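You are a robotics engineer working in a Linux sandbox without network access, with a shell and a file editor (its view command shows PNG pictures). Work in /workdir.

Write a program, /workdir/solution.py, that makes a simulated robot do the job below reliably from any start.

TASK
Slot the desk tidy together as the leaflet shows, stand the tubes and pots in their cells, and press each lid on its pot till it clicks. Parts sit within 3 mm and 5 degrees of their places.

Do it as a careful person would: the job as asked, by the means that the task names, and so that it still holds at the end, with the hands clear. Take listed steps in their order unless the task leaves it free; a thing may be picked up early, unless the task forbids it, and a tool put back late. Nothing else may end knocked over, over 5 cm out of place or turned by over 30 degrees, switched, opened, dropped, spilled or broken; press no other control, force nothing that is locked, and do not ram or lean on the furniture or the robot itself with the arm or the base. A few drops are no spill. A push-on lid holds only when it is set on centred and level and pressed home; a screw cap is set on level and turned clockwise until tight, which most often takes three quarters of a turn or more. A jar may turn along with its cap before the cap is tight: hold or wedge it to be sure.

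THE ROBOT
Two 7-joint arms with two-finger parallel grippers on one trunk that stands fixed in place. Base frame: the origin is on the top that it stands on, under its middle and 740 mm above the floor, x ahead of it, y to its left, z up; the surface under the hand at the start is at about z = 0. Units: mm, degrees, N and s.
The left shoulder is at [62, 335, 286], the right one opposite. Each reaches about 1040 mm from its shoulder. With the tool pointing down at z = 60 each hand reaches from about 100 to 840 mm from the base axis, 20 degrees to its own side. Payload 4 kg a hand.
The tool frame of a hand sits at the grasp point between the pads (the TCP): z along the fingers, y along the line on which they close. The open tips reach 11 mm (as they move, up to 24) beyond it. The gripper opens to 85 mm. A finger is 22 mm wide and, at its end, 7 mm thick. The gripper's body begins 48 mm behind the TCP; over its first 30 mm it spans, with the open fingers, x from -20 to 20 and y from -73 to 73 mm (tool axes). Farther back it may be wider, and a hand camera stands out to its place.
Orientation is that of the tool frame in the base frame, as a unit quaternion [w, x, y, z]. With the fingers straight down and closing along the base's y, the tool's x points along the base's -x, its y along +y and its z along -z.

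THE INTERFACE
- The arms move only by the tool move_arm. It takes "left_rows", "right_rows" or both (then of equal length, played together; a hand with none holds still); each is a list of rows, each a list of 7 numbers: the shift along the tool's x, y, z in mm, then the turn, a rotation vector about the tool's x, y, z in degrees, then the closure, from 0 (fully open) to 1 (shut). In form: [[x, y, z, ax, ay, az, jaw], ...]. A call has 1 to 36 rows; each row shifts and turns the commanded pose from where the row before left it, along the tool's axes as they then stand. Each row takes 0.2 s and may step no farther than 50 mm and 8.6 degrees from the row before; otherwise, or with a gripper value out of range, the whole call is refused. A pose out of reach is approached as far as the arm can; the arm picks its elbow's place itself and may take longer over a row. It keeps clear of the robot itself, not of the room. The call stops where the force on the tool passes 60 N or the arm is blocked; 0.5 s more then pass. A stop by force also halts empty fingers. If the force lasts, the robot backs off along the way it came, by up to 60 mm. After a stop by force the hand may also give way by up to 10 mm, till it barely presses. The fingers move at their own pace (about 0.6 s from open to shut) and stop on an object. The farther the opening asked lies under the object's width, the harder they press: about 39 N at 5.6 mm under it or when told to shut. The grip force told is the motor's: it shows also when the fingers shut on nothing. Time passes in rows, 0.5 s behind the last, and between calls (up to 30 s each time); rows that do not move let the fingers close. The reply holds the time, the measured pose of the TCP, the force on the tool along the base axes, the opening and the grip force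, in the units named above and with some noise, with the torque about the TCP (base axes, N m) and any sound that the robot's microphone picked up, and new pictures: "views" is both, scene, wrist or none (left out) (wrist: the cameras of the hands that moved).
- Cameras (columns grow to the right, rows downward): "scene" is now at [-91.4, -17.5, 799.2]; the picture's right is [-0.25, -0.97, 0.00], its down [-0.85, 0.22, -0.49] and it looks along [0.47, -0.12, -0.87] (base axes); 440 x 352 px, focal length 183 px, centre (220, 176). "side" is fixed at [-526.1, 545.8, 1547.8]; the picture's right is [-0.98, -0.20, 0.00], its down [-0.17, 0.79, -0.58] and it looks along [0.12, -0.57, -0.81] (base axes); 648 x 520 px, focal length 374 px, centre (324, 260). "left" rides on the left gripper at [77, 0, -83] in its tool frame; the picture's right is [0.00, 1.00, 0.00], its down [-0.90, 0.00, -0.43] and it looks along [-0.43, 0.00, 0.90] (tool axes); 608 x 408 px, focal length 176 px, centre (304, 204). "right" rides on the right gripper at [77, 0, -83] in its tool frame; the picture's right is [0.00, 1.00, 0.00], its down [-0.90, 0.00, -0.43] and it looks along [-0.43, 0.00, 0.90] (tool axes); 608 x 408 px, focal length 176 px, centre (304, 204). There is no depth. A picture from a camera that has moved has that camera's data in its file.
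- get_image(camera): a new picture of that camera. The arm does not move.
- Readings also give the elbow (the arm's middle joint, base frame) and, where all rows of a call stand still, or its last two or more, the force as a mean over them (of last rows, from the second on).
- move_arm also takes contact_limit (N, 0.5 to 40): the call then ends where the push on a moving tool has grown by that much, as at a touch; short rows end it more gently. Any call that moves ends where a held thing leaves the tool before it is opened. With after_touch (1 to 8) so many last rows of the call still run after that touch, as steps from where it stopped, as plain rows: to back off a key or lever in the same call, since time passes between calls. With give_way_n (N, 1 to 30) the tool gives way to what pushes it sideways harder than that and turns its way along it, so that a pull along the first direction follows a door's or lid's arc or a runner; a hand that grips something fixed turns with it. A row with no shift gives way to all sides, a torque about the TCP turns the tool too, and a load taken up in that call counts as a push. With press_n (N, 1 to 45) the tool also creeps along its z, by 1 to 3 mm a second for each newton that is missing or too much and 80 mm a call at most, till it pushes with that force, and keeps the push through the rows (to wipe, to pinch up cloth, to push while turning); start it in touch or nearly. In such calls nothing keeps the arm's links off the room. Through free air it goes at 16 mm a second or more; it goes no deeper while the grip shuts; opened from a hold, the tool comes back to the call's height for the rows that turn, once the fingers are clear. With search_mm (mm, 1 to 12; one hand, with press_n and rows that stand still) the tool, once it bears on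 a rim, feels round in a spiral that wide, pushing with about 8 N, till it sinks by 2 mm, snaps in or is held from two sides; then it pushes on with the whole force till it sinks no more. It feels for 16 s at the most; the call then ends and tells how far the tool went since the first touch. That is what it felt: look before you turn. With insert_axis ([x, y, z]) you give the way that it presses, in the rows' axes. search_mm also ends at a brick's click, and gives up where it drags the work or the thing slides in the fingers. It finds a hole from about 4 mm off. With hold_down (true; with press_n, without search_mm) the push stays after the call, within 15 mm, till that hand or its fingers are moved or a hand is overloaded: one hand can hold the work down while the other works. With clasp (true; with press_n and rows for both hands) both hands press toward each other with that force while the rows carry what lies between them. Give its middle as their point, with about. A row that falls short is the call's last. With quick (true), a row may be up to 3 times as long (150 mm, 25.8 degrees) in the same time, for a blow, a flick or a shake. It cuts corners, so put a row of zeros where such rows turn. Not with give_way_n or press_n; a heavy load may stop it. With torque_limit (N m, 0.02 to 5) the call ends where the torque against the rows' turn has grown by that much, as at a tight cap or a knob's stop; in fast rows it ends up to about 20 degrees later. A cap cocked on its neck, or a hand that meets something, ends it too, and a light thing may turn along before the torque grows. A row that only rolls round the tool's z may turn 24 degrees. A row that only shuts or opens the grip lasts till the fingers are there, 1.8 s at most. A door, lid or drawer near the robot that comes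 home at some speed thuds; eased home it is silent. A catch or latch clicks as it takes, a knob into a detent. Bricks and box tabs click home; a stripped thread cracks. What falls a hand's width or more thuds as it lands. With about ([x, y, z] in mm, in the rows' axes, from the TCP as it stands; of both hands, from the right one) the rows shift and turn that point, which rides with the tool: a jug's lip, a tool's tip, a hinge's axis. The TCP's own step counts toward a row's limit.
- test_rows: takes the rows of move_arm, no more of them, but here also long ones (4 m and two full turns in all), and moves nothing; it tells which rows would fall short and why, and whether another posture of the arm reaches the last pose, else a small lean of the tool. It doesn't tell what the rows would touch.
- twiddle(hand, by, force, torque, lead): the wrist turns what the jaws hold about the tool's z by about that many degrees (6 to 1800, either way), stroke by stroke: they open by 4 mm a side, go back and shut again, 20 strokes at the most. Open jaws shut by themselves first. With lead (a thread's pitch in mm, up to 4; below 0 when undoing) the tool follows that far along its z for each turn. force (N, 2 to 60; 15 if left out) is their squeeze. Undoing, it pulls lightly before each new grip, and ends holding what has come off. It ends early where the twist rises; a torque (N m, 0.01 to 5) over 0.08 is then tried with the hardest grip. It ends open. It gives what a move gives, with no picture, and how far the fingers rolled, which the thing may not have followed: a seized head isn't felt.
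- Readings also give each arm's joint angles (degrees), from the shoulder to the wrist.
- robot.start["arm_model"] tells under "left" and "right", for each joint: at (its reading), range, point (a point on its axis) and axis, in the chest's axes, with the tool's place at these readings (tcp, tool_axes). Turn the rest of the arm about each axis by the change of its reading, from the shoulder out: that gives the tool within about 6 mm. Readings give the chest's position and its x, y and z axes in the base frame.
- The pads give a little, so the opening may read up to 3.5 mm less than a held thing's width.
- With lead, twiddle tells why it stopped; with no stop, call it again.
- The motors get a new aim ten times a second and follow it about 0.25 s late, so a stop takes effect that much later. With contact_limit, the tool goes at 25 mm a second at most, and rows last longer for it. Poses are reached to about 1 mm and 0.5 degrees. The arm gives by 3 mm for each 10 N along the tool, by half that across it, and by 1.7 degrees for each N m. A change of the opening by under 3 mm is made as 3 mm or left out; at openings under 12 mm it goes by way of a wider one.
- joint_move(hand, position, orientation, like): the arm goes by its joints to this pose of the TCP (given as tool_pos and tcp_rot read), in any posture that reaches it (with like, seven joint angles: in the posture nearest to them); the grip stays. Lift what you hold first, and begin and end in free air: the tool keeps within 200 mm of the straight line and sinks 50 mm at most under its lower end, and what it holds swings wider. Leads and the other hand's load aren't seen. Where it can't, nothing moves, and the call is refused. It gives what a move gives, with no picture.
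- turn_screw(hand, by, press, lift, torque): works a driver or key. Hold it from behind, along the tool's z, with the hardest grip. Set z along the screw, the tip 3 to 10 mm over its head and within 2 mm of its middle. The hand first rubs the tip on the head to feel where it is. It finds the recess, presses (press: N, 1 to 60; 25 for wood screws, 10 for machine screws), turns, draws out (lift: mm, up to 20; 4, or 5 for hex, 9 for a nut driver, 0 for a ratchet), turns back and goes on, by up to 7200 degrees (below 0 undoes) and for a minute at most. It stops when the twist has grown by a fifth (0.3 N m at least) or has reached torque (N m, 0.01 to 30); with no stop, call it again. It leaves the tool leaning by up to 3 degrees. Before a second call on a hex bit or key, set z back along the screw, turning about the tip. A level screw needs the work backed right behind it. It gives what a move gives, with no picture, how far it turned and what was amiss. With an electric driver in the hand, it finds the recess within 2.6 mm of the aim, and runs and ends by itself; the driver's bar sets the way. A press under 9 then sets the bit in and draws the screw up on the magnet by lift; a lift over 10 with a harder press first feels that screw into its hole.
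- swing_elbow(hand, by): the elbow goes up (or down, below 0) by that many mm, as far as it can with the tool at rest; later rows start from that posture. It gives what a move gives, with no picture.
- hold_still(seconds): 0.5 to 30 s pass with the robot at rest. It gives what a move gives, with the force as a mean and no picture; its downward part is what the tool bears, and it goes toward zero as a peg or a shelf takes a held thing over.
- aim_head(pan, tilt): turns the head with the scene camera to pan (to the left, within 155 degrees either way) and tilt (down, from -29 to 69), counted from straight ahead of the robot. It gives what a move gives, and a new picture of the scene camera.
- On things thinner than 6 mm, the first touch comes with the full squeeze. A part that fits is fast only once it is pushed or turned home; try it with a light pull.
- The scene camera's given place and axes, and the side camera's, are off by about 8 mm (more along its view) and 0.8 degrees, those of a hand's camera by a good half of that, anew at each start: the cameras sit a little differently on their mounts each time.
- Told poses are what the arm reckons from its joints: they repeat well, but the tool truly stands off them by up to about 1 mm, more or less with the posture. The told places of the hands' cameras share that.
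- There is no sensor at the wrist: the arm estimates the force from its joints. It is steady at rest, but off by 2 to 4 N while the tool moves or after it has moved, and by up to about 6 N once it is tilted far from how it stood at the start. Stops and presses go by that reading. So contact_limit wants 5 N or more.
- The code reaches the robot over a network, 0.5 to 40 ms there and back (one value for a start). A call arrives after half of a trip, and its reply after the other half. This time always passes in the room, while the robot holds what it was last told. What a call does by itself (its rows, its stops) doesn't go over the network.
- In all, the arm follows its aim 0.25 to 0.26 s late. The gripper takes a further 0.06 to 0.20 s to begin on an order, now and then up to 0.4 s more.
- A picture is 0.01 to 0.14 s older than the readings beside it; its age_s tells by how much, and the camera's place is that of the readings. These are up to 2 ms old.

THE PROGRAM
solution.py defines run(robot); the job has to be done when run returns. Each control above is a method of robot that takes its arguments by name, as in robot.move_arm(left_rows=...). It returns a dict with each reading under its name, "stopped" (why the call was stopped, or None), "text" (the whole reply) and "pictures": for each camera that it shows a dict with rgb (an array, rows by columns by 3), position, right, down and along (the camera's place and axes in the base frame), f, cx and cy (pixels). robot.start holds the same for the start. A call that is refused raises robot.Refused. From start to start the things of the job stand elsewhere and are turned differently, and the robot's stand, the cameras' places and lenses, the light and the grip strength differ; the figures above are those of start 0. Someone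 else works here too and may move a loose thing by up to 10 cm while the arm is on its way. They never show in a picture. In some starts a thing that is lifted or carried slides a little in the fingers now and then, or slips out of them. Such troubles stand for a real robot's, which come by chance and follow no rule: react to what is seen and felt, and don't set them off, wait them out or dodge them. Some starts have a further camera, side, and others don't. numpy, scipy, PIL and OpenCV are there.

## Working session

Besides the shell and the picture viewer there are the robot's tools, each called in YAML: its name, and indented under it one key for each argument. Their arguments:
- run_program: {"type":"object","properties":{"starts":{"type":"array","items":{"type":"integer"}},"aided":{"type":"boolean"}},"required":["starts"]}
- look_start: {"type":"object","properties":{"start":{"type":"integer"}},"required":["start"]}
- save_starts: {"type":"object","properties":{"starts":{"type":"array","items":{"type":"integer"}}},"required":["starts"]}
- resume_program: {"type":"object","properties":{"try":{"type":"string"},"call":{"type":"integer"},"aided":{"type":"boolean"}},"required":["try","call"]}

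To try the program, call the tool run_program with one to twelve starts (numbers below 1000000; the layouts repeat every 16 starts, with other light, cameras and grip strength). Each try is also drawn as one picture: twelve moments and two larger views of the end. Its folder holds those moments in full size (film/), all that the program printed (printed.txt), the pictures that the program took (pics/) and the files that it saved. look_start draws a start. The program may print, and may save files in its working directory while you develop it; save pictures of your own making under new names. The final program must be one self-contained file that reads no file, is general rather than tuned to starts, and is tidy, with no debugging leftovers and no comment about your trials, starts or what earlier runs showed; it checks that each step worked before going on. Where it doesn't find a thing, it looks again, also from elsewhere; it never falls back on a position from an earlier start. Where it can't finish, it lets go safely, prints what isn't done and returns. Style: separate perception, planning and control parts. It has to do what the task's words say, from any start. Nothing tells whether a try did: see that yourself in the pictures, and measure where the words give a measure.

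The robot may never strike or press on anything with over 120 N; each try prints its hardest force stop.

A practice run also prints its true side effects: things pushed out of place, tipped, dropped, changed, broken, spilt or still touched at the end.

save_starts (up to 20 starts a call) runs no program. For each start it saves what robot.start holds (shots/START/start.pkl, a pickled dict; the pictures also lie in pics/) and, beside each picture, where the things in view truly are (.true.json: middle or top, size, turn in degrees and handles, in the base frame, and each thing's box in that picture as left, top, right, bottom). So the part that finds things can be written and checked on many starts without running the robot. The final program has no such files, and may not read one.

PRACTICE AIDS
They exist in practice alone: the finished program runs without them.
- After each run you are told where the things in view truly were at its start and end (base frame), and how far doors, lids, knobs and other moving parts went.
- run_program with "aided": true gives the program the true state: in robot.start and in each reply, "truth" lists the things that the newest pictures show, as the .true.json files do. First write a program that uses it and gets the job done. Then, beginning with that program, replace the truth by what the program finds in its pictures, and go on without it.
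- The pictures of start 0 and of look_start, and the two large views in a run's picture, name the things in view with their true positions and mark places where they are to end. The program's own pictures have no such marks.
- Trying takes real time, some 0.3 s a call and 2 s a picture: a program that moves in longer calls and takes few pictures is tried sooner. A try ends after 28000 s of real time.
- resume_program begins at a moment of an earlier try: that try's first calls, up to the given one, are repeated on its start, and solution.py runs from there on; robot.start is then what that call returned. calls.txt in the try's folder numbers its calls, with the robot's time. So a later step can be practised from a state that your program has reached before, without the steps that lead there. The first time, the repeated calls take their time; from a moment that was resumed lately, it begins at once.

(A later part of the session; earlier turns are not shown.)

```bash
cd /workdir; dev/lg.sh 020_start61 | grep -vE 'track|found|calibrated|swing|confirm|inspect' | cut -c1-170 | tail -75
```

```text
278 v46 searched sloping panel 3 0.50 [353.2 195.4 6] 1 err[-0.4 -0.2 0.5] tilt0
278 v46 PART sloping panel 3 left 12 [0 0 46.3] 0 0.0 0.0
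298 v48 grip [354.7 195.4 52.3] F[-0.8 -4.7 -0.5] op4.0 
316 v52 seated [0 2 -0.1] 0.3 [286.6 -13.3 53.4] F[-1.2 -4.4 0.6] op4.0 held err[-0.3 -1.5 0.4] tilt0
324 v53 PART sloping panel 4 left 22 [0 28 53.3] 0 0.0 0.0
350 v55 grip [383.7 162.1 60.4] F[0.6 1 2.2] op8.0 
350 v55 missed [383.7 162.1 60.4] F[0.6 1 2.2] op8.0 
378 v60 searched sloping panel 4 0.67 [321.2 164.3 16.1] 0 err[0.1 -0.2 0.4] tilt0
378 v60 PART sloping panel 4 left 14 [0 12 49.3] 0 0.0 0.0
396 v60 astride [333.5 164.2 89.9] F[-0.5 -2.6 0.9] op13.6 [333.2 163.9 90.8]
398 v60 righted [333.2 164.2 65] F[-0.2 -3.4 -0.5] op14.0 [333.2 164.3 65.4]
404 v60 grip [333 164 64.9] F[0.9 -4 -0.9] op8.0 
404 v60 missed [333 164 64.9] F[0.9 -4 -0.9] op8.0 
435 v65 searched sloping panel 4 0.61 [321.6 165.3 15.6] 0 err[-0.8 0.3 0.9] tilt0
435 v65 PART sloping panel 4 left 24 [0 12 56.3] 0 0.0 0.0
451 v65 astride [333.3 165.5 90.1] F[-2.6 -3.1 -0.1] op13.6 [333.9 165.2 90.3]
453 v65 righted [333.5 164.7 72.2] F[-0.9 -2.6 -0.7] op13.6 [333.8 165.3 71.8]
459 v65 grip [333.5 164.3 72.3] F[-0.9 -5 0.1] op8.0 
459 v65 missed [333.5 164.3 72.3] F[-0.9 -5 0.1] op8.0 
492 v70 searched sloping panel 4 0.59 [321.4 165.2 15.8] 0 err[-0.8 0.5 0.7] tilt0
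492 v70 PART sloping panel 4 left 28 [0 28 53.3] 0 0.0 0.0
505 v70 astride [349.2 164.8 93.9] F[-0.2 -2.8 0.7] op13.6 [349.5 165.3 94.5]
507 v70 righted [349.7 164.9 68.7] F[-0.6 -1.4 0.3] op13.6 [349.5 165.1 69]
513 v70 grip [350 163.9 68.9] F[-0.9 -4.4 -0.8] op8.0 
513 v70 missed [350 163.9 68.9] F[-0.9 -4.4 -0.8] op8.0 
543 v75 searched sloping panel 4 0.60 [321.6 165.2 15.9] 0 err[-0.8 0.3 0.6] tilt0
543 v75 PART sloping panel 4 left 30 [0 0 66.3] 0 0.0 0.0
559 v75 astride [321.7 165.3 87.3] F[-0.1 -3.9 0] op13.6 [321.8 165.2 87.6]
560 v75 righted [321.8 165.1 81.6] F[-0.2 -3.1 -0.6] op13.6 [321.8 165.2 82.1]
562 v75 grip [322 165.2 82.4] F[-0.5 -2.9 -1.2] op4.0 
593 v79 checked s0.84 n177 fl14 err[-1.2 0.1 0.8] tilt3 guess err[-0.2 -0.1 1] tilt3 moved [0.4 -0.4 0.1] [-0.4 1 0.4]
593 v79 EVENT drop sloping panel 4 1 [385 -9.5 272.4]
593 v79 DROPPED [385 -9.5 272.4] F[-0.2 -1.9 0.5] op12.0 
615 v84 neighbour low slotted panel s0.84 n99 fl99 [3.9 0 0] 0 err[-1.8 -0.2 0] tilt8
615 v84 searched sloping panel 4 0.77 [393.9 -2.8 30] 29 err[0 -0.3 0.9] tilt29
615 v84 PART sloping panel 4 left 19 [0 0 46.3] 0 0.0 0.0
633 v84 astride [372.4 -19.3 94.9] F[0.4 -0.6 0.1] op13.6 [372.7 -19.6 94.9]
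635 v84 righted [383.6 1.3 74.4] F[1.3 -1.9 0.5] op13.6 [383.8 0.4 75.1]
637 v84 grip [383.6 0.9 74.6] F[0.4 -1.2 -0.6] op4.0 
665 v88 checked s0.84 n177 fl15 err[-1.6 0.5 0.6] tilt0 guess err[-0.3 0.6 0.2] tilt0 moved [0.6 0.2 -0.4] [0.2 1 0.3]
684 v91 seated [0.4 1.9 -0.3] 0.1 [287 -70 53.1] F[-1.7 -0.7 5.9] op4.0 held err[0 0.5 0.7] tilt0
720 v97 searched sloping panel 2 0.47 [355.3 161.6 5.9] 1 err[0 0.5 0.6] tilt0
720 v97 PART sloping panel 2 left 9 [0 0 46.3] 0 0.0 0.0
741 v97 astride [355.6 160.9 77.2] F[-1.5 -2.7 0.2] op14.4 [355.6 160.7 77.6]
743 v97 righted [355.2 161.5 51.6] F[-2.1 -0.8 -0.5] op14.4 [355.5 161.6 52.1]
745 v97 grip [355.2 161.4 51.5] F[-1.9 -1.4 -0.3] op4.0 
777 v101 checked s0.85 n179 fl14 err[-1.4 0 0.3] tilt3 guess err[-0.4 -0.4 0.1] tilt3 moved [0.6 -1 -0.2] [-0.9 0.6 0.2]
793 v104 seated [-0.6 1.7 -0.6] 0.1 [285.5 42.2 54.6] F[1.1 -1.7 -1.1] op4.0 held err[0.2 0.1 1] tilt0
816 v108 straightened [286.9 -13.6 52.9] F[-0.6 -3.9 -0.4] op4.0 6.577073025642619
824 v109 PART tall slotted panel left 7 [0 0 52.3] 0 0.0 0.0
834 v111 grip [503.4 0.6 57.8] F[0.8 -0.2 -0.4] op4.0 
836 v112 EVENT drop tall slotted panel 2 [500.6 0.5 213.4]
836 v112 DROPPED [500.6 0.5 213.4] F[-1.1 -2.9 -2.9] op12.0 
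865 v117 neighbour low slotted panel s0.94 n110 fl110 [-5.6 0 0.3] 9 err[1.2 -0.2 0.1] tilt8
865 v117 searched tall slotted panel 0.90 [488.3 -0.8 33.2] 119 err[0.4 -0.8 2] tilt120
888 v121 PINCH tall slotted panel None
911 v126 neighbour low slotted panel s0.94 n107 fl107 [5.5 0 0.6] 0 err[-1.7 -0.2 0] tilt8
911 v126 searched tall slotted panel 0.91 [488.4 -0.8 33.3] 119 err[-0.5 0.8 1.9] tilt120
911 v126 PINCH tall slotted panel None
945 v131 searched tall slotted panel 0.86 [489.2 -0.7 33] 119 err[0.2 0.9 1.9] tilt118
945 v131 PINCH tall slotted panel None
979 v136 searched tall slotted panel 0.87 [489.2 -0.7 31.9] 118 err[-0.7 0.8 1.9] tilt118
979 v136 PINCH tall slotted panel None
1014 v141 searched tall slotted panel 0.88 [489.4 -0.7 31.7] 117 err[-0.4 0.8 2.5] tilt118
1014 v141 PINCH tall slotted panel None
1048 v146 neighbour low slotted panel s0.92 n109 fl109 [-2.7 0 -0.1] 5 err[-0.3 -0.2 0.1] tilt8
1048 v146 searched tall slotted panel 0.85 [489.9 -0.6 31.5] 117 err[0.5 -0.8 1.9] tilt117
1048 v146 PINCH tall slotted panel None
1084 v151 neighbour low slotted panel s0.93 n109 fl109 [2.7 0 0.3] 0 err[-1.7 -0.2 -0] tilt8
1084 v151 searched tall slotted panel 0.89 [490.2 -0.4 30.7] 117 err[-0.2 -0.9 2.2] tilt117
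1084 v151 PINCH tall slotted panel None
1118 v156 searched tall slotted panel 0.96 [491 -0.4 30.5] 117 err[0 0.8 1.4] tilt117
1118 v156 PINCH tall slotted panel None
1153 v161 searched tall slotted panel 0.94 [490.9 -0.4 30.2] 115 err[0.3 -0.7 1.3] tilt117
1171 v161 END
```

```bash
cd /workdir; dev/lg.sh 020_start62 | grep -vE 'track|found|calibrated|swing|confirm|inspect' | cut -c1-170 | head -130
```

```text
95 v15 rack [355.1 111.4 0] -90.3 s0.72 n1402 fl341
95 v15 rack [469.7 -100.3 0] 0.1 s0.68 n1803 fl822
95 v15 PART sloping panel 1 left 14 [0 0 46.3] 0 0.0 0.0
109 v17 grip [355.8 162.3 52.1] F[0.6 0 1] op4.0 
111 v18 EVENT drop sloping panel 1 6 [325.2 66.7 210.2]
111 v18 DROPPED [325.2 66.7 210.2] F[0.4 0.8 -0.1] op12.0 
140 v23 neighbour sloping panel 3 s0.49 n42 fl42 [-1.3 0 0.2] 9 err[0 0 -0.3] tilt8
140 v23 searched sloping panel 1 0.53 [324.3 97.9 16] 8 err[-0.4 -0.3 -0.2] tilt8
140 v23 PART sloping panel 1 left 30 [0 0 71.3] 0 0.0 0.0
157 v23 astride [324.4 90.3 87] F[0.3 -0.8 1.1] op14.1 [324.3 90.4 87.2]
158 v23 righted [324.8 98 86.8] F[0.4 -1.2 0.5] op14.1 [324.4 97.9 87.3]
160 v23 grip [324.8 97.9 86.8] F[0.4 -1.2 0.7] op4.0 
191 v27 checked s0.75 n158 fl7 err[-0.6 -0.6 1.1] tilt0 guess err[0.4 -0.9 -0.1] tilt0 moved [1 -0.5 -1.2] [-0.4 0 0.5]
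209 v30 seated [-0.1 -2.7 -0.9] 0.3 [303.8 3.5 77.8] F[1.9 -0.4 5.1] op4.0 held err[0.5 -0.2 1.7] tilt0
218 v31 PART sloping panel 2 left 13 [0 0 46.3] 0 0.0 0.0
229 v33 grip [355.6 128.9 52.4] F[0.8 0.2 -0.5] op4.0 
231 v34 EVENT drop sloping panel 2 3 [355.6 128.8 208.2]
231 v34 DROPPED [355.6 128.8 208.2] F[0.5 -0.4 -0.3] op12.0 
257 v39 neighbour sloping panel 3 s0.74 n63 fl63 [-0.5 0 -0] 9 err[0.5 0 -0.3] tilt8
257 v39 searched sloping panel 2 0.47 [354.3 128.9 6] 1 err[-0.5 -0.3 0.5] tilt0
257 v39 PART sloping panel 2 left 13 [0 0 46.3] 0 0.0 0.0
278 v41 grip [355.7 128.7 52.1] F[0.5 -0.5 0.7] op4.0 
295 v45 seated [0.1 -2 0.6] 0.1 [305.1 -52.5 53.3] F[0.8 1.5 6.3] op4.0 held err[0.4 -2.3 0.3] tilt0
303 v46 PART sloping panel 3 left 16 [0 0 53.3] 0 0.0 0.0
313 v48 grip [355.2 95.4 59] F[1.6 -0.7 0.4] op4.0 
315 v49 EVENT drop sloping panel 3 2 [355 95.4 214.3]
315 v49 DROPPED [355 95.4 214.3] F[0.1 0.3 -1.3] op12.0 
341 v54 searched sloping panel 3 0.59 [353.6 94.9 6] 0 err[-0.4 -0.6 0.5] tilt0
341 v54 PART sloping panel 3 left 11 [0 0 46.3] 0 0.0 0.0
360 v56 grip [355.9 94.6 52.1] F[0.5 0.7 0.8] op4.0 
376 v60 seated [0.3 -2.3 0.3] 0.0 [305.4 -109.2 53] F[0.7 1.6 6.4] op4.0 held err[0.7 -2.4 0.6] tilt0
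384 v61 PART sloping panel 4 left 27 [0 28 53.3] 0 0.0 0.0
396 v63 grip [384.5 61.4 59] F[0.7 0.2 0] op4.0 
398 v64 EVENT drop sloping panel 4 6 [359.5 -50.1 221.8]
398 v64 DROPPED [359.5 -50.1 221.8] F[1.1 0.1 -0.5] op12.0 
427 v69 neighbour low slotted panel s0.97 n107 fl107 [-2.9 0 0.2] 5 err[1.9 0.4 -0] tilt0
427 v69 searched sloping panel 4 0.67 [307.1 -3.1 16.5] 55 err[-0.5 -0.4 0.4] tilt55
427 v69 PINCH sloping panel 4 None
427 v69 DRAG left 98 [309.5 -24.8 58.4] [50 86.6 0]
446 v69 bearing [309.5 -25.6 59.9] F[1 -0.8 2.7] op0.0 TOUCH [309.5 -24.8 58.4]
452 v69 dragged [359.9 59.1 57.4] F[-2.5 -5 6.9] op0.0 
478 v74 searched sloping panel 4 0.20 [314.3 -28.3 17.4] 56 err[0 0.1 0.5] tilt57
516 v79 neighbour low slotted panel s0.97 n78 fl78 [5.4 0 0.4] 5 err[-0.9 0.4 -0.1] tilt0
516 v79 searched sloping panel 4 0.42 [314.2 -28.8 17.1] 56 err[-0.2 0.2 0.2] tilt57
516 v79 PINCH sloping panel 4 None
556 v84 searched sloping panel 4 0.40 [314 -28.1 18.1] 57 err[-0.1 0.2 0.2] tilt57
556 v84 PINCH sloping panel 4 None
598 v89 searched sloping panel 4 0.47 [314.1 -28.1 18] 57 err[-0.2 0.1 0.3] tilt57
598 v89 PINCH sloping panel 4 None
638 v94 searched sloping panel 4 0.49 [313.9 -28.4 17.5] 56 err[-0.2 0.3 0.3] tilt57
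638 v94 PINCH sloping panel 4 None
679 v99 searched sloping panel 4 0.42 [314 -27.9 18.6] 58 err[-0.1 0.1 0.2] tilt57
679 v99 PINCH sloping panel 4 None
719 v104 searched sloping panel 4 0.36 [313.8 -27.6 18.9] 59 err[0.1 0.3 0.3] tilt57
719 v104 PINCH sloping panel 4 None
760 v109 searched sloping panel 4 0.45 [314.1 -28.5 17.7] 57 err[-0.2 0.1 0.2] tilt57
760 v109 PINCH sloping panel 4 None
800 v114 searched sloping panel 4 0.42 [314.1 -28.2 18.1] 57 err[-0.1 0.1 0.2] tilt57
839 v119 searched sloping panel 4 0.46 [314 -28.4 17.9] 57 err[-0.2 0.2 0.2] tilt57
839 v119 PINCH sloping panel 4 None
880 v124 searched sloping panel 4 0.39 [313.9 -28 18.4] 58 err[0.1 0.2 0.2] tilt57
880 v124 PINCH sloping panel 4 None
921 v129 searched sloping panel 4 0.37 [314 -27.6 18.6] 59 err[-0.1 0.1 0.4] tilt57
921 v129 PINCH sloping panel 4 None
966 v134 searched sloping panel 4 0.41 [314.1 -28.2 17.7] 57 err[-0.1 0.1 0.4] tilt57
966 v134 PINCH sloping panel 4 None
1008 v139 searched sloping panel 4 0.44 [314 -28.4 18.1] 57 err[0 0.2 -0] tilt57
1008 v139 PINCH sloping panel 4 None
1050 v144 searched sloping panel 4 0.42 [314.2 -28.2 18.2] 58 err[-0.2 0 0.1] tilt57
1050 v144 PINCH sloping panel 4 None
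1093 v149 searched sloping panel 4 0.44 [314 -27.9 18.3] 58 err[-0.2 0.1 0.3] tilt57
1093 v149 PINCH sloping panel 4 None
1134 v154 searched sloping panel 4 0.45 [314.1 -27.8 18.7] 58 err[-0.1 0.1 0.2] tilt57
1134 v154 PINCH sloping panel 4 None
1176 v159 searched sloping panel 4 0.44 [314 -28.3 18.2] 57 err[-0.1 0.2 0.1] tilt57
1198 v159 END
```

```bash
cd /workdir; cp -r dev/src /tmp/src_020; python3 - <<'E'
import sys; sys.path.insert(0,'dev')
from ed import *
sub('/workdir/dev/drops.py',"""    _D.update(rng=np.random.default_rng(seed),which=SLOPING+SLOTTED,spin=2.0)
    del PARTS[7:]; del STEPS[4:]
    Job.review=lambda self,p: None
""","""    _D.update(rng=np.random.default_rng(seed),which=PARTS[:7] if _PANELS else PARTS[7:],spin=2.0)
    if _PANELS:
        del PARTS[7:]; del STEPS[4:]
        Job.review=lambda self,p: None
""")
sub('/workdir/dev/drops.py',"_D={}\n","_D={}\n_PANELS=False\n")
E
dev/build.sh dev/rec.py dev/drops.py
```

```text
2526 solution.py
```

run_program:
  starts: [64,65,66,67]
  aided: true

```text
start 64: the program ran to its end; ended at 699 s after 405 calls; force stops 0; side effects: none; picture: runs/021_start64/film.png
truly, at the start (base frame, mm): grooved base middle [230.0, -117.0, 8.0], turned -6.0 degrees; sloping panel middle [355.0, 163.0, 43.0], turned -90.0 degrees; sloping panel middle [355.0, 129.0, 43.0], turned -90.0 degrees; sloping panel middle [355.0, 95.0, 43.0], turned -90.0 degrees; sloping panel middle [355.0, 61.0, 43.0], turned -90.0 degrees; low slotted panel middle [436.0, -100.0, 23.0], turned -90.0 degrees; medium slotted panel middle [470.0, -100.0, 30.0], turned -90.0 degrees; tall slotted panel middle [504.0, -100.0, 37.0], turned -90.0 degrees; blue pen tube middle [424.0, -285.0, 56.0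], turned 99.0 degrees; teal pen tube middle [391.0, -382.0, 50.0], turned 6.0 degrees; purple pen tube middle [110.0, -248.0, 44.0], turned -104.0 degrees; red little pot middle [177.0, -351.0, 31.0], turned -178.0 degrees; orange little pot middle [299.0, -243.0, 31.0], turned -86.0 degrees; yellow little pot middle [489.0, -409.0, 31.0], turned 30.0 degrees; red pot lid middle [193.0, 123.0, 13.0], turned -98.0 degrees; orange pot lid middle [482.0, 180.0, 13.0], turned 17.0 degrees
truly, at the end (base frame, mm): grooved base middle [225.0, -116.0, 8.0], turned -6.0 degrees; sloping panel middle [141.0, -108.0, 44.0], turned -6.0 degrees; sloping panel middle [197.0, -114.0, 44.0], turned -6.0 degrees; sloping panel middle [253.0, -120.0, 44.0], turned -6.0 degrees; sloping panel middle [308.0, -126.0, 44.0], turned -6.0 degrees; low slotted panel middle [219.0, -173.0, 32.0], turned -6.0 degrees; medium slotted panel middle [224.0, -117.0, 39.0], turned -6.0 degrees; tall slotted panel middle [230.0, -61.0, 46.0], turned -6.0 degrees; blue pen tube middle [424.0, -285.0, 56.0], turned 99.0 degrees; teal pen tube middle [458.0, -323.0, 22.0], turned 103.0 degrees; purple pen tube middle [469.0, -98.0, 60.0], turned -142.0 degrees; red little pot middle [177.0, -351.0, 31.0], turned -178.0 degrees; orange little pot middle [299.0, -243.0, 31.0], turned -86.0 degrees; yellow little pot middle [490.0, -409.0, 31.0], turned 28.0 degrees; red pot lid middle [193.0, 123.0, 13.0], turned -98.0 degrees; orange pot lid middle [482.0, 180.0, 13.0], turned 17.0 degrees
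Not finished: the right arm didn't get through (fell short).  Not fitted: purple tube, teal tube, blue tube, red pot, orange pot, yellow pot, red pot lid, orange pot lid, yellow pot lid
time 699.1 views 101

start 65: the program ran to its end; ended at 1223 s after 682 calls; force stops 0; side effects: none; picture: runs/021_start65/film.png
truly, at the start (base frame, mm): grooved base middle [311.0, -45.0, 8.0], turned -86.0 degrees; sloping panel middle [355.0, 213.0, 43.0], turned -90.0 degrees; sloping panel middle [355.0, 179.0, 43.0], turned -90.0 degrees; sloping panel middle [355.0, 145.0, 43.0], turned -90.0 degrees; sloping panel middle [355.0, 111.0, 43.0], turned -90.0 degrees; low slotted panel middle [436.0, -50.0, 23.0], turned -90.0 degrees; medium slotted panel middle [470.0, -50.0, 30.0], turned -90.0 degrees; tall slotted panel middle [504.0, -50.0, 37.0], turned -90.0 degrees; blue pen tube middle [344.0, -364.0, 56.0], turned -23.0 degrees; teal pen tube middle [159.0, -227.0, 50.0], turned -55.0 degrees; purple pen tube middle [463.0, -228.0, 44.0], turned -122.0 degrees; red little pot middle [250.0, -208.0, 31.0], turned -99.0 degrees; orange little pot middle [178.0, 7.0, 31.0], turned -134.0 degrees; yellow little pot middle [592.0, -321.0, 31.0], turned -123.0 degrees; red pot lid middle [135.0, -91.0, 13.0], turned 119.0 degrees; orange pot lid middle [576.0, 233.0, 13.0], turned 123.0 degrees
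truly, at the end (base frame, mm): grooved base middle [329.0, -45.0, 8.0], turned -85.0 degrees; sloping panel middle [321.0, 38.0, 44.0], turned -85.0 degrees; sloping panel middle [326.0, -18.0, 44.0], turned -85.0 degrees; sloping panel middle [330.0, -73.0, 44.0], turned -85.0 degrees; sloping panel middle [335.0, -129.0, 44.0], turned -85.0 degrees; low slotted panel middle [272.0, -51.0, 32.0], turned -85.0 degrees; medium slotted panel middle [328.0, -45.0, 39.0], turned -85.0 degrees; tall slotted panel middle [384.0, -41.0, 46.0], turned -85.0 degrees; blue pen tube middle [351.0, 13.0, 71.0], turned 4.0 degrees; teal pen tube middle [-12.0, -202.0, 22.0], turned -162.0 degrees; purple pen tube middle [361.0, -101.0, 59.0], turned -105.0 degrees; red little pot middle [250.0, -208.0, 31.0], turned -99.0 degrees; orange little pot middle [177.0, 5.0, 31.0], turned -134.0 degrees; yellow little pot middle [592.0, -321.0, 31.0], turned -123.0 degrees; red pot lid middle [134.0, -86.0, 13.0], turned 122.0 degrees; orange pot lid middle [576.0, 233.0, 13.0], turned 123.0 degrees
Not finished: the teal tube was not found.  Not fitted: teal tube, red pot, orange pot, yellow pot, red pot lid, orange pot lid, yellow pot lid
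time 1222.7 views 187

start 66: the program ran to its end; ended at 1959 s after 1038 calls; force stops 0; side effects: none; picture: runs/021_start66/film.png
truly, at the start (base frame, mm): grooved base middle [276.0, -60.0, 8.0], turned 6.0 degrees; sloping panel middle [355.0, 263.0, 43.0], turned -90.0 degrees; sloping panel middle [355.0, 229.0, 43.0], turned -90.0 degrees; sloping panel middle [355.0, 195.0, 43.0], turned -90.0 degrees; sloping panel middle [355.0, 161.0, 43.0], turned -90.0 degrees; low slotted panel middle [436.0, 0.0, 23.0], turned -90.0 degrees; medium slotted panel middle [470.0, 0.0, 30.0], turned -90.0 degrees; tall slotted panel middle [504.0, 0.0, 37.0], turned -90.0 degrees; blue pen tube middle [491.0, -310.0, 56.0], turned -43.0 degrees; teal pen tube middle [460.0, -199.0, 50.0], turned -17.0 degrees; purple pen tube middle [365.0, -253.0, 44.0], turned 57.0 degrees; red little pot middle [122.0, -17.0, 31.0], turned 92.0 degrees; orange little pot middle [361.0, -326.0, 31.0], turned 89.0 degrees; yellow little pot middle [247.0, -200.0, 31.0], turned -170.0 degrees; red pot lid middle [86.0, 116.0, 13.0], turned 68.0 degrees; orange pot lid middle [495.0, 259.0, 13.0], turned 102.0 degrees
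truly, at the end (base frame, mm): grooved base middle [276.0, -53.0, 8.0], turned 6.0 degrees; sloping panel middle [193.0, -63.0, 44.0], turned 6.0 degrees; sloping panel middle [249.0, -57.0, 44.0], turned 7.0 degrees; sloping panel middle [304.0, -51.0, 44.0], turned 6.0 degrees; sloping panel middle [360.0, -44.0, 44.0], turned 6.0 degrees; low slotted panel middle [282.0, -110.0, 32.0], turned 6.0 degrees; medium slotted panel middle [276.0, -54.0, 39.0], turned 6.0 degrees; tall slotted panel middle [270.0, 2.0, 46.0], turned 6.0 degrees; blue pen tube middle [218.0, -32.0, 71.0], turned 18.0 degrees; teal pen tube middle [506.0, 1.0, 66.0], turned -80.0 degrees; purple pen tube middle [331.0, -20.0, 59.0], turned 85.0 degrees; red little pot middle [122.0, -17.0, 31.0], turned 92.0 degrees; orange little pot middle [361.0, -326.0, 31.0], turned 89.0 degrees; yellow little pot middle [250.0, -208.0, 31.0], turned -174.0 degrees; red pot lid middle [86.0, 116.0, 13.0], turned 68.0 degrees; orange pot lid middle [495.0, 259.0, 13.0], turned 102.0 degrees
Not finished: the teal tube was not found.  Not fitted: teal tube, red pot, orange pot, yellow pot, red pot lid, orange pot lid, yellow pot lid
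time 1959.1 views 302

start 67: the program ran to its end; ended at 1037 s after 592 calls; force stops 3, the hardest at 64 N; side effects: none; picture: runs/021_start67/film.png
truly, at the start (base frame, mm): grooved base middle [228.0, -47.0, 8.0], turned 180.0 degrees; sloping panel middle [355.0, 263.0, 43.0], turned -90.0 degrees; sloping panel middle [355.0, 229.0, 43.0], turned -90.0 degrees; sloping panel middle [355.0, 195.0, 43.0], turned -90.0 degrees; sloping panel middle [355.0, 161.0, 43.0], turned -90.0 degrees; low slotted panel middle [436.0, 0.0, 23.0], turned -90.0 degrees; medium slotted panel middle [470.0, 0.0, 30.0], turned -90.0 degrees; tall slotted panel middle [504.0, 0.0, 37.0], turned -90.0 degrees; blue pen tube middle [437.0, -290.0, 56.0], turned 34.0 degrees; teal pen tube middle [333.0, -283.0, 50.0], turned 27.0 degrees; purple pen tube middle [567.0, -289.0, 44.0], turned 119.0 degrees; red little pot middle [197.0, -230.0, 31.0], turned 51.0 degrees; orange little pot middle [405.0, -182.0, 31.0], turned 105.0 degrees; yellow little pot middle [314.0, -198.0, 31.0], turned -47.0 degrees; red pot lid middle [370.0, 84.0, 13.0], turned -100.0 degrees; orange pot lid middle [261.0, 91.0, 13.0], turned 109.0 degrees
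truly, at the end (base frame, mm): grooved base middle [228.0, -54.0, 8.0], turned 180.0 degrees; sloping panel middle [312.0, -54.0, 44.0], turned 180.0 degrees; sloping panel middle [257.0, -54.0, 44.0], turned 180.0 degrees; sloping panel middle [201.0, -54.0, 44.0], turned 180.0 degrees; sloping panel middle [145.0, -54.0, 44.0], turned 180.0 degrees; low slotted panel middle [229.0, 1.0, 32.0], turned 180.0 degrees; medium slotted panel middle [229.0, -55.0, 39.0], turned 180.0 degrees; tall slotted panel middle [228.0, -111.0, 46.0], turned 180.0 degrees; blue pen tube middle [284.0, -83.0, 71.0], turned -171.0 degrees; teal pen tube middle [503.0, 1.0, 66.0], turned 155.0 degrees; purple pen tube middle [673.0, -248.0, 22.0], turned -8.0 degrees; red little pot middle [197.0, -230.0, 31.0], turned 51.0 degrees; orange little pot middle [405.0, -182.0, 31.0], turned 105.0 degrees; yellow little pot middle [314.0, -198.0, 31.0], turned -47.0 degrees; red pot lid middle [370.0, 84.0, 13.0], turned -100.0 degrees; orange pot lid middle [261.0, 101.0, 13.0], turned 108.0 degrees
Not finished: the purple tube was not found.  Not fitted: purple tube, teal tube, red pot, orange pot, yellow pot, red pot lid, orange pot lid, yellow pot lid
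time 1036.6 views 156
```

```bash
cd /workdir; for s in 64 65; do echo == $s; dev/lg.sh 021_start$s | sed -n '/PART purple/,$p' | grep -vE 'track|found|calibrated|swing|confirm|inspect' | cut -c1-170 | head -60; done
```

```text
== 64
376 v68 PART purple tube left 22 [0 0 91] 24 240.0 270.0
392 v70 grip [110.2 -247.9 91.1] F[-0.5 1.6 0] op42.7 
394 v70 EVENT drop purple tube 4 [130.4 -215 253]
394 v70 DROPPED [130.4 -215 253] F[-1.3 1.9 0.2] op52.3 
417 v74 searched purple tube 0.79 [13.1 -193.1 21.3] 90 err[0.9 0.2 -0.3] tilt90
439 v78 searched purple tube 0.80 [13 -193.3 21] 90 err[0.9 -0.1 -0.2] tilt90
439 v78 PINCH purple tube left 97 [47.6 -213 32.8] lean15 w44.0 to45
450 v78 pinching [47.7 -212.6 31.8] F[-0.3 2.5 0.8] op55.2 off [0.1 0.4 -1]
452 v78 pinched [47.6 -212.8 32.5] F[0.1 2.9 0.6] op41.5 off [0 0.2 -0.3]
460 v78 set down [489.7 -95.5 66.7] F[0.8 3.7 -1.7] op41.5 TOUCH [489.8 -95.7 51.3]
497 v83 searched purple tube 0.47 [467 -97.3 35.9] 90 err[2.2 1.8 0.1] tilt90
497 v83 PINCH purple tube left 44 [508.5 -86 47.7] lean0 w44.0 to15
520 v83 pinching [508.9 -85.8 47.1] F[-0.2 4.4 1.5] op54.7 off [0.4 0.2 -0.6]
522 v83 pinched [508.9 -85.9 48.3] F[-0.9 4.1 4.1] op41.5 off [0.4 0.1 0.6]
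531 v83 set down [469.7 -98.5 65.2] F[-0.6 5.3 0] op41.3 TOUCH [469.6 -98.9 50.9]
573 v88 searched purple tube 0.09 [468.9 -96.5 14.5] 0 err[-0.5 0.1 1.5] tilt180
573 v88 PART teal tube right 6 [0 0 88.1] 0 210.0 270.0
587 v90 grip [393 -381.5 88.4] F[0.5 -1.5 0.5] op43.2 
588 v90 EVENT drop teal tube 3 [393.1 -381.1 250.1]
588 v90 DROPPED [393.1 -381.1 250.1] F[0.6 -0.4 -0.5] op52.3 
616 v95 neighbour blue tube s0.38 n131 fl0 [-0.4 -2.1 0] 0 err[-0.2 0.5 0] tilt0
616 v95 searched teal tube 0.63 [331.7 -265 20.9] 91 err[1.2 1.1 0.2] tilt90
647 v100 searched teal tube 0.65 [331.8 -264.9 20.2] 90 err[1.8 0.8 0.3] tilt90
647 v100 PINCH teal tube right 16 [373.7 -347.4 28.6] lean45 w44.0 to0
660 v100 pinching [372.8 -346.5 28] F[0.3 0.5 -0.9] op55.2 off [-0.9 0.9 -0.6]
662 v100 pinched [373.8 -346.7 28.1] F[1 1 -1] op42.5 off [0.1 0.7 -0.5]
668 v100 ! fell short [] [503.9 -91 133.1] [69 52 32 83 19 66 -118]
670 v100 ! fell short [] [502.1 -93.8 307.8] [70 39 35 72 22 86 -106]
674 v100 ! fell short [] [503.2 -93 130.8] [53 49 2 83 40 74 -135]
675 v100 ! fell short [] [501.2 -95.1 311.2] [52 36 2 71 39 93 -119]
678 v100 ! fell short [] [503.7 -93.4 129.4] [52 50 2 82 41 75 -135]
683 v100 ! fell short [] [397.9 -379.1 111] [10 53 23 83 -6 91 -159]
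684 v100 ! None ['right hand out of reach, approached as far as the arm can: row 6 (row 6: joint 6 at its end (1 is at the shoulder); short by 6.0 mm and 0.0 degrees)'] [
689 v100 set down [400.5 -380.6 85] F[0.6 -1.9 0] op41.3 [400 -379.6 91.9]
699 v100 END
== 65
394 v74 PART purple tube left 16 [0 0 84.1] 12 340.0 90.0
415 v76 grip [462.8 -229 83.1] F[1.2 1.7 1.1] op42.5 
416 v76 EVENT drop purple tube 1 [462.9 -228.6 208.1]
416 v76 DROPPED [462.9 -228.6 208.1] F[0.8 2.6 0.4] op52.2 
450 v81 searched purple tube 0.58 [464.1 -232.7 0] 0 err[-0.1 0.7 0] tilt0
450 v81 PART purple tube right 11 [0 0 90.1] 0 170.0 270.0
461 v83 grip [464.6 -232.4 90.5] F[0.8 0.5 -0.4] op43.3 
474 v86 seated [0.6 0 -2] 0.3 [363.3 -102.1 105.5] F[1.1 0 0.3] op43.3 held err[0.8 0.6 -0] tilt0
492 v87 shifted [360.7 -101.1 106.1] F[0.2 0.5 -0.6] op43.3 [-1 0.9 0]
498 v88 PART teal tube left 15 [0 0 95.1] 0 200.0 330.0
524 v90 grip [157.4 -227.1 94.6] F[1.3 1.8 1.9] op42.9 
525 v90 EVENT drop teal tube 3 [157.7 -227.3 256.8]
525 v90 DROPPED [157.7 -227.3 256.8] F[0.3 1.6 1.9] op52.5 
555 v95 searched teal tube 0.06 [223.4 132.9 0] 0 err[-235.4 -334.9 -28] tilt90
555 v95 PART blue tube right 10 [0 0 100.1] 0 220.0 0.0
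578 v97 grip [344.4 -363.8 100.5] F[0.9 -0.3 1.9] op43.3 
580 v97 EVENT drop blue tube 14 [350.3 10.5 262]
580 v97 DROPPED [350.3 10.5 262] F[-0.8 0 0.7] op52.5 
609 v102 searched blue tube 0.30 [141.5 133.8 18.8] 89 err[-2.5 -1.3 0.2] tilt90
640 v107 searched blue tube 0.58 [141.4 133.2 19.7] 90 err[-2.1 -1.1 -0.3] tilt90
640 v107 PINCH blue tube left 23 [172.7 84.2 31.3] lean15 w44.0 to0
665 v107 pinching [172.6 84.7 31.8] F[1.3 -0.1 2.7] op55.1 off [-0.1 0.5 0.5]
667 v107 pinched [172.6 84.7 31.9] F[1.4 -0.1 3.1] op41.1 off [-0.1 0.5 0.6]
678 v107 set down [453.3 -237.4 59.5] F[2.3 1.5 3.1] op41.1 TOUCH [452.7 -237.2 57.7]
680 v107 ! fell short ["left hand out of reach, approached as far as the arm can: row 3 (row 3: the arm would meet the robot's body; short by 8.0 mm and 0.0 degrees)"] [4
715 v112 searched blue tube 0.53 [463.1 -233 0] 0 err[-0.1 1 0] tilt0
715 v112 PART blue tube right 4 [0 0 100.1] 0 230.0 350.0
730 v114 grip [463.5 -231.5 100.2] F[-0.6 1.2 -1] op42.2 
746 v117 seated [-0.5 0.2 -2.1] 0.2 [351.8 14 115.1] F[-1.7 -0.7 5.3] op42.2 held err[0.9 -0.7 0.1] tilt0
785 v123 searched teal tube 0.04 [223.7 132.5 0] 0 err[-235.7 -334.5 -28] tilt90
802 v127 searched teal tube 0.07 [368.7 -292.4 57.9] 106 err[61.2 96.4 325.9] tilt90
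822 v132 neighbour red pot lid s0.85 n237 fl0 [-2 3.9 0] 0 err[0.4 0.3 0] tilt0
822 v132 searched teal tube 0.03 [320.1 -219.4 26.4] 69 err[-112.8 -22.4 -362] tilt90
858 v137 searched teal tube 0.33 [331.1 -292.4 47.1] 91 err[40.8 85.3 -392.9] tilt90
890 v142 searched teal tube 0.11 [453.2 228.2 0] 0 err[-465.2 -430.2 -28] tilt90
917 v147 searched teal tube 0.11 [249.2 67.2 33.2] 89 err[-141.3 -217 -321.6] tilt90
954 v152 searched teal tube 0.02 [526.1 65.1 0] 0 err[-538.1 -267.1 -28] tilt90
954 v152 PINCH teal tube right 15 [388.7 -292.7 54.5] lean45 w44.0 to1
972 v152 pinching [388.9 -293.2 54.4] F[1.9 0.3 2] op55.1 off [0.2 -0.5 -0.1]
974 v152 pinched [388.9 -293.2 54.4] F[1.9 0.4 2] op35.1 off [0.2 -0.5 -0.1]
974 v152 missed [388.9 -293.2 54.4] F[1.9 0.4 2] op35.1 
1003 v157 searched teal tube 0.27 [404.7 -291.5 55.5] 99 err[26.8 86.9 367.8] tilt90
1038 v162 searched teal tube 0.07 [220.2 -51.2 0] 0 err[-232.2 -150.8 -28] tilt90
1063 v166 searched teal tube 0.08 [308.1 -300.7 60.3] 111 err[49.4 333.2 -65.4] tilt90
1094 v171 searched teal tube 0.08 [299.4 -180.8 0] 0 err[-311.4 -21.2 -28] tilt90
1130 v176 searched teal tube 0.09 [241.3 34.7 22] 89 err[-4.2 -252.5 -287.6] tilt90
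1172 v181 searched teal tube 0.02 [220.4 -1.8 0] 0 err[-232.4 -200.2 -28] tilt90
1211 v186 searched teal tube 0.04 [400 74.5 0] 0 err[-412 -276.5 -28] tilt90
1223 v186 END
```

```bash
cd /workdir; for s in 66 67; do echo == $s; dev/lg.sh 021_start$s | sed -n '/PART purple/,$p' | grep -vE 'track|found|calibrated|swing|confirm|inspect' | cut -c1-170 | head -75; done
```

```text
== 66
444 v76 PART purple tube right 11 [0 0 90.1] 0 70.0 90.0
458 v78 grip [364.7 -251.9 90] F[0.7 1.2 1.1] op42.9 
459 v78 EVENT drop purple tube 1 [363 -251.4 215.4]
459 v78 DROPPED [363 -251.4 215.4] F[0.9 0.1 -1.6] op52.1 
492 v83 searched purple tube 0.87 [366.6 -251.5 0] 0 err[-0.6 -0.5 0] tilt0
492 v83 PART purple tube right 10 [0 0 90.1] 0 70.0 90.0
502 v85 grip [367.4 -251.5 90.4] F[1.2 1.8 1.5] op42.9 
516 v88 seated [-0.1 0.6 1] 0.1 [330.8 -18.5 107.3] F[1.7 0.8 0.1] op42.6 held err[-0.9 0 -0.9] tilt0
523 v89 PART teal tube right 8 [0 0 95.1] 0 60.0 150.0
537 v91 grip [460.2 -197.8 95.4] F[-0.2 -0.1 1.5] op42.9 
538 v91 EVENT drop teal tube 16 [274.1 -25 257.8]
538 v91 DROPPED [274.1 -25 257.8] F[0.4 -1 -0.4] op52.1 
565 v96 searched teal tube 0.50 [309.5 -151.5 20.8] 90 err[-1.3 -0.1 0.4] tilt90
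583 v101 neighbour yellow pot s0.29 n137 fl0 [2.2 -4.9 0] 0 err[0.4 -3.7 0] tilt0
583 v101 searched teal tube 0.65 [211.2 -169.7 20.7] 90 err[-1.1 -0.1 -0.4] tilt90
583 v101 PINCH teal tube left 37 [298.4 -153.5 38.5] lean15 w44.0 to0
609 v101 pinching [297.9 -152.9 38.5] F[-0.3 1.3 1.8] op55.1 off [-0.5 0.6 -0]
611 v101 pinched [298.2 -152.8 39.1] F[0.2 0.3 2.4] op41.4 off [-0.2 0.7 0.6]
620 v101 set down [498.8 17.2 106.7] F[-2.2 -1.8 4.3] op41.4 TOUCH [498.2 17.7 88.7]
650 v106 searched teal tube 0.10 [362.6 -145.4 24.1] 89 err[-18.3 208.2 -42.1] tilt180
650 v106 PART blue tube right 8 [0 0 100.1] 0 220.0 270.0
672 v108 grip [492.1 -309.2 100] F[1 -0.2 0.9] op42.9 
674 v108 EVENT drop blue tube 3 [491.6 -309 262]
674 v108 DROPPED [491.6 -309 262] F[0.7 -0.4 -0.8] op52.4 
698 v113 searched blue tube 0.93 [491.6 -310.8 0] 0 err[-0.6 -0.2 0] tilt0
698 v113 PART blue tube right 3 [0 0 100.1] 0 220.0 270.0
708 v115 grip [491.8 -310 99.4] F[0.8 -1.1 0.1] op42.6 
724 v118 seated [-0.3 0.6 -0.9] 0.1 [217.3 -31 114.4] F[0.4 0 1.2] op42.6 held err[0.9 0.6 -0] tilt0
751 v124 searched teal tube 0.07 [475.1 148 0] 0 err[30.9 -147 16] tilt180
781 v129 searched teal tube 0.24 [375.1 -149.7 22.5] 88 err[-82.4 133.4 80.9] tilt180
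810 v134 searched teal tube 0.24 [454.8 -185.4 33.7] 90 err[46.6 183.2 -101.8] tilt180
845 v139 searched teal tube 0.23 [509.2 2.8 0] 0 err[-3.2 -1.8 16] tilt180
871 v144 searched teal tube 0.12 [290.4 -138.5 0] 0 err[215.6 139.5 16] tilt180
899 v149 searched teal tube 0.16 [343.4 -157.3 39.7] 99 err[-78.4 132.5 118.8] tilt180
922 v154 searched teal tube 0.32 [444.8 -248.5 43.5] 91 err[53.2 39 199.3] tilt180
956 v159 searched teal tube 0.08 [330.7 -212.7 24.9] 92 err[1.8 -191.3 153.7] tilt180
978 v164 searched teal tube 0.35 [531.6 1.7 0] 0 err[-25.6 -0.7 16] tilt180
1003 v169 searched teal tube 0.07 [398.9 14.4 26.8] 90 err[60.9 96.4 -63.7] tilt180
1051 v173 neighbour yellow pot s0.21 n79 fl0 [1.6 -3.7 0] 0 err[1 -4.9 0] tilt0
1051 v173 searched teal tube 0.08 [323.8 -266 25.3] 91 err[71.7 170.5 218.2] tilt180
1051 v173 PINCH teal tube left 12 [445.2 -189 48.4] lean60 w44.0 to0
1078 v173 pinching [445.1 -190.2 48.7] F[-3.4 -0.5 3.9] op55.1 off [-0.1 -1.2 0.3]
1079 v173 pinched [444.9 -189.7 48.4] F[-3.1 -0.9 3.2] op35.3 off [-0.3 -0.7 -0]
1079 v173 missed [444.9 -189.7 48.4] F[-3.1 -0.9 3.2] op35.3 
1121 v178 searched teal tube 0.31 [471.5 -189.1 28.7] 81 err[30.5 191.8 -81.4] tilt180
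1150 v183 searched teal tube 0.17 [429.6 -209 22.3] 90 err[54.6 207.5 -126.2] tilt180
1178 v188 searched teal tube 0.63 [534.2 23.9 0] 0 err[-28.2 -22.9 16] tilt180
1207 v193 searched teal tube 0.20 [390 -150.6 24.9] 90 err[-7 156.9 66.1] tilt180
1234 v198 searched teal tube 0.31 [340.9 -185.5 33.9] 91 err[-74.4 172.5 116.6] tilt180
1282 v202 neighbour yellow pot s0.28 n108 fl0 [3.1 -6.8 0] 0 err[-0.4 -1.8 0] tilt0
1282 v202 searched teal tube 0.16 [324.5 -266.1 24.5] 90 err[-63.6 -175.5 216.8] tilt180
1328 v207 neighbour yellow pot s0.18 n84 fl0 [0.8 -3.3 0] 0 err[1.8 -5.3 0] tilt0
1328 v207 searched teal tube 0.27 [431.7 -193.5 39.9] 96 err[2.3 -195.3 -126.6] tilt180
1352 v212 searched teal tube 0.10 [397.3 -177.3 25.1] 92 err[13.6 180.2 -162.4] tilt180
1390 v217 searched teal tube 0.26 [360.4 117.1 28.6] 94 err[54.8 -111.6 -193.7] tilt180
1418 v222 searched teal tube 0.19 [246.2 31.9 20] 84 err[102.4 244.5 -34.2] tilt180
1457 v227 searched teal tube 0.39 [531.6 -14 0] 0 err[-25.6 15 16] tilt180
1490 v232 searched teal tube 0.12 [455.6 -174.7 24.1] 92 err[84.6 167.4 -50] tilt180
1490 v232 PINCH teal tube right 18 [398.5 -184.8 41.3] lean45 w44.0 to1
1510 v232 pinching [398.1 -184.6 41.4] F[0.3 -2.3 -0.7] op55.1 off [-0.4 0.2 0.1]
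1512 v232 pinched [398.1 -184.6 41.4] F[0.2 -2.3 -0.7] op35.3 off [-0.4 0.2 0.1]
1512 v232 missed [398.1 -184.6 41.4] F[0.2 -2.3 -0.7] op35.3 
1544 v237 searched teal tube 0.48 [531.8 21.6 0] 0 err[-25.8 -20.6 16] tilt180
1565 v242 searched teal tube 0.13 [462.4 -143.5 46.9] 102 err[-42.8 123.7 -127.5] tilt180
1600 v247 searched teal tube 0.28 [330.1 -201.2 24.6] 92 err[91.3 -183.5 127.5] tilt180
1640 v252 searched teal tube 0.76 [533.2 22.7 0] 0 err[-27.2 -21.7 16] tilt180
1662 v257 searched teal tube 0.20 [474.2 -151.2 25] 89 err[-8.7 -158.1 -78] tilt180
1695 v262 searched teal tube 0.27 [346.3 -184.5 32.6] 90 err[-35.9 186.4 108.2] tilt180
1721 v266 neighbour yellow pot s0.99 n363 fl0 [3.3 -7.8 0] 0 err[-0.7 -0.8 0] tilt0
1721 v266 searched teal tube 0.73 [516.4 28.4 0] 0 err[-10.4 -27.4 16] tilt180
1745 v271 searched teal tube 0.11 [480.1 118.3 37.5] 99 err[-11.6 -20.8 -171.2] tilt180
1776 v276 searched teal tube 0.29 [512.9 8.8 0] 0 err[-6.9 -7.8 16] tilt180
1804 v281 searched teal tube 0.04 [482 202.7 27.4] 82 err[31.6 -51.1 147.9] tilt180
1845 v286 searched teal tube 0.26 [332.3 119.1 24.5] 89 err[-37.1 -129.5 -216.4] tilt180
1873 v291 searched teal tube 0.25 [538.9 -8.8 0] 0 err[-32.9 9.8 16] tilt180
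== 67
388 v68 PART purple tube right 18 [0 0 90.1] 0 240.0 90.0
408 v70 grip [567.8 -289 90.1] F[-0.1 0.1 -1.3] op42.8 
409 v70 EVENT drop purple tube 2 [566.2 -288.1 252]
409 v70 DROPPED [566.2 -288.1 252] F[-0.4 -0.4 -0.8] op52.5 
412 v70 ! at 60 N (the readings are from after the stop); the commanded pose is now the measured one [] [678.5 -340.3 214.3] [-1 47 0 52 0 80 61]
433 v75 searched purple tube 0.06 [679.6 -205 20.2] 90 err[-1.7 -1 -0.5] tilt90
433 v75 PART teal tube right 8 [0 0 88.1] 0 230.0 90.0
446 v77 grip [333.6 -282.1 87.6] F[0.1 -0.9 0.2] op43.2 
448 v77 EVENT drop teal tube 3 [334.3 -282 250.1]
448 v77 DROPPED [334.3 -282 250.1] F[-0.3 -0.3 -1.2] op52.8 
479 v82 searched teal tube 0.73 [238.1 -344.6 20.5] 90 err[-1 1 -0.1] tilt90
479 v82 PINCH teal tube right 30 [286.3 -324.8 32.4] lean15 w44.0 to0
490 v82 pinching [292.2 -322.4 56.4] F[-0.1 -0.1 -0.5] op55.2 TOUCH off [5.9 2.4 24]
490 v82 missed [292.2 -322.4 56.4] F[-0.1 -0.1 -0.5] op55.2 TOUCH
519 v87 searched teal tube 0.71 [238.2 -344.8 20.6] 90 err[1.6 -0.4 -0.1] tilt90
519 v87 PINCH teal tube right 66 [315.9 -312.7 32.6] lean0 w44.0 to15
530 v87 pinching [316.5 -312.5 32.4] F[0.2 -1.8 -0.9] op55.2 off [0.6 0.2 -0.2]
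532 v87 pinched [316.4 -312.5 32.4] F[0.4 -1.9 -0.9] op41.5 off [0.5 0.2 -0.2]
543 v87 set down [510 -9.8 106.3] F[0.1 -0.4 1.2] op41.5 TOUCH [510.6 -9.5 90.3]
573 v92 searched teal tube 0.15 [477.4 115.7 36.2] 90 err[31.7 23.9 -164.6] tilt180
611 v97 searched teal tube 0.29 [504.5 0.8 0] 0 err[-1.5 0.2 16] tilt180
611 v97 PART blue tube right 8 [0 0 100.1] 0 230.0 90.0
631 v99 grip [437.3 -289.3 99.4] F[-0.1 -0.9 -0.2] op43.2 
632 v99 EVENT drop blue tube 11 [283 -83.9 261.9]
632 v99 DROPPED [283 -83.9 261.9] F[0.3 -1.4 -1.6] op52.5 
659 v104 searched blue tube 0.29 [253.8 97.7 28.1] 64 err[1.9 0.8 0] tilt115
694 v109 neighbour orange pot lid s0.17 n47 fl0 [1.4 -0.2 0] 0 err[-2.3 11.7 0] tilt0
694 v109 searched blue tube 0.51 [253.6 97.7 28.6] 65 err[1.4 1 -0.2] tilt115
694 v109 PINCH blue tube right 14 [252.5 42 62.7] lean30 w44.0 to0
712 v109 pinching [252.9 42.8 62.6] F[0 -0.3 -2.3] op55.2 off [0.4 0.8 -0.1]
714 v109 pinched [252.7 41.9 62.7] F[-0.3 -0.2 -2] op42.0 off [0.2 -0.1 0]
728 v109 set down [433.1 -295.5 65.3] F[-1.7 -0.6 -0.4] op42.0 TOUCH [433.6 -296.1 65.1]
762 v114 searched blue tube 0.93 [435.5 -290.2 0] 0 err[-0.5 0.2 0] tilt180
762 v114 PART blue tube right 4 [0 0 100.1] 0 160.0 20.0
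772 v116 grip [436.7 -289.6 99.7] F[-0.5 -1.2 -0.9] op42.8 
785 v119 seated [-0.1 0.4 6.4] 0.2 [284.3 -82.9 120.3] F[-0.4 -0.4 -1.8] op42.5 held err[1 -0.3 -4.6] tilt180
798 v120 shifted [285.7 -82 119.7] F[-0.2 0.2 0.5] op42.5 [1 1.1 0]
825 v124 ! at 64 N (the readings are from after the stop); the commanded pose is now the measured one [] [689.8 -387.8 235.8] [-10 42 -4 59 -2 71 59]
826 v124 ! fell short [] [688 -391.3 236.5] [-9 44 -3 55 0 76 59]
834 v126 searched purple tube 0.12 [679.2 -205 20.4] 90 err[-1.6 -0.6 -0.6] tilt90
862 v131 searched purple tube 0.02 [308.8 244.2 0] 0 err[364.2 -492.2 -22] tilt90
891 v136 searched purple tube 0.03 [290.3 302.4 0] 0 err[382.7 -550.4 -22] tilt90
914 v140 searched purple tube 0.00 [220.5 -62 0] 0 err[452.5 -186 -22] tilt90
947 v145 searched purple tube 0.01 [276.1 249.5 0] 0 err[396.9 -497.5 -22] tilt90
988 v150 searched purple tube 0.02 [518.8 322.4 0] 0 err[154.2 -570.4 -22] tilt90
1025 v155 neighbour orange pot lid s0.64 n178 fl0 [0.3 9.9 0] 0 err[-1.2 1.5 0] tilt0
1025 v155 searched purple tube 0.03 [407.7 341.8 0] 0 err[265.3 -589.8 -22] tilt90
1037 v155 END
```

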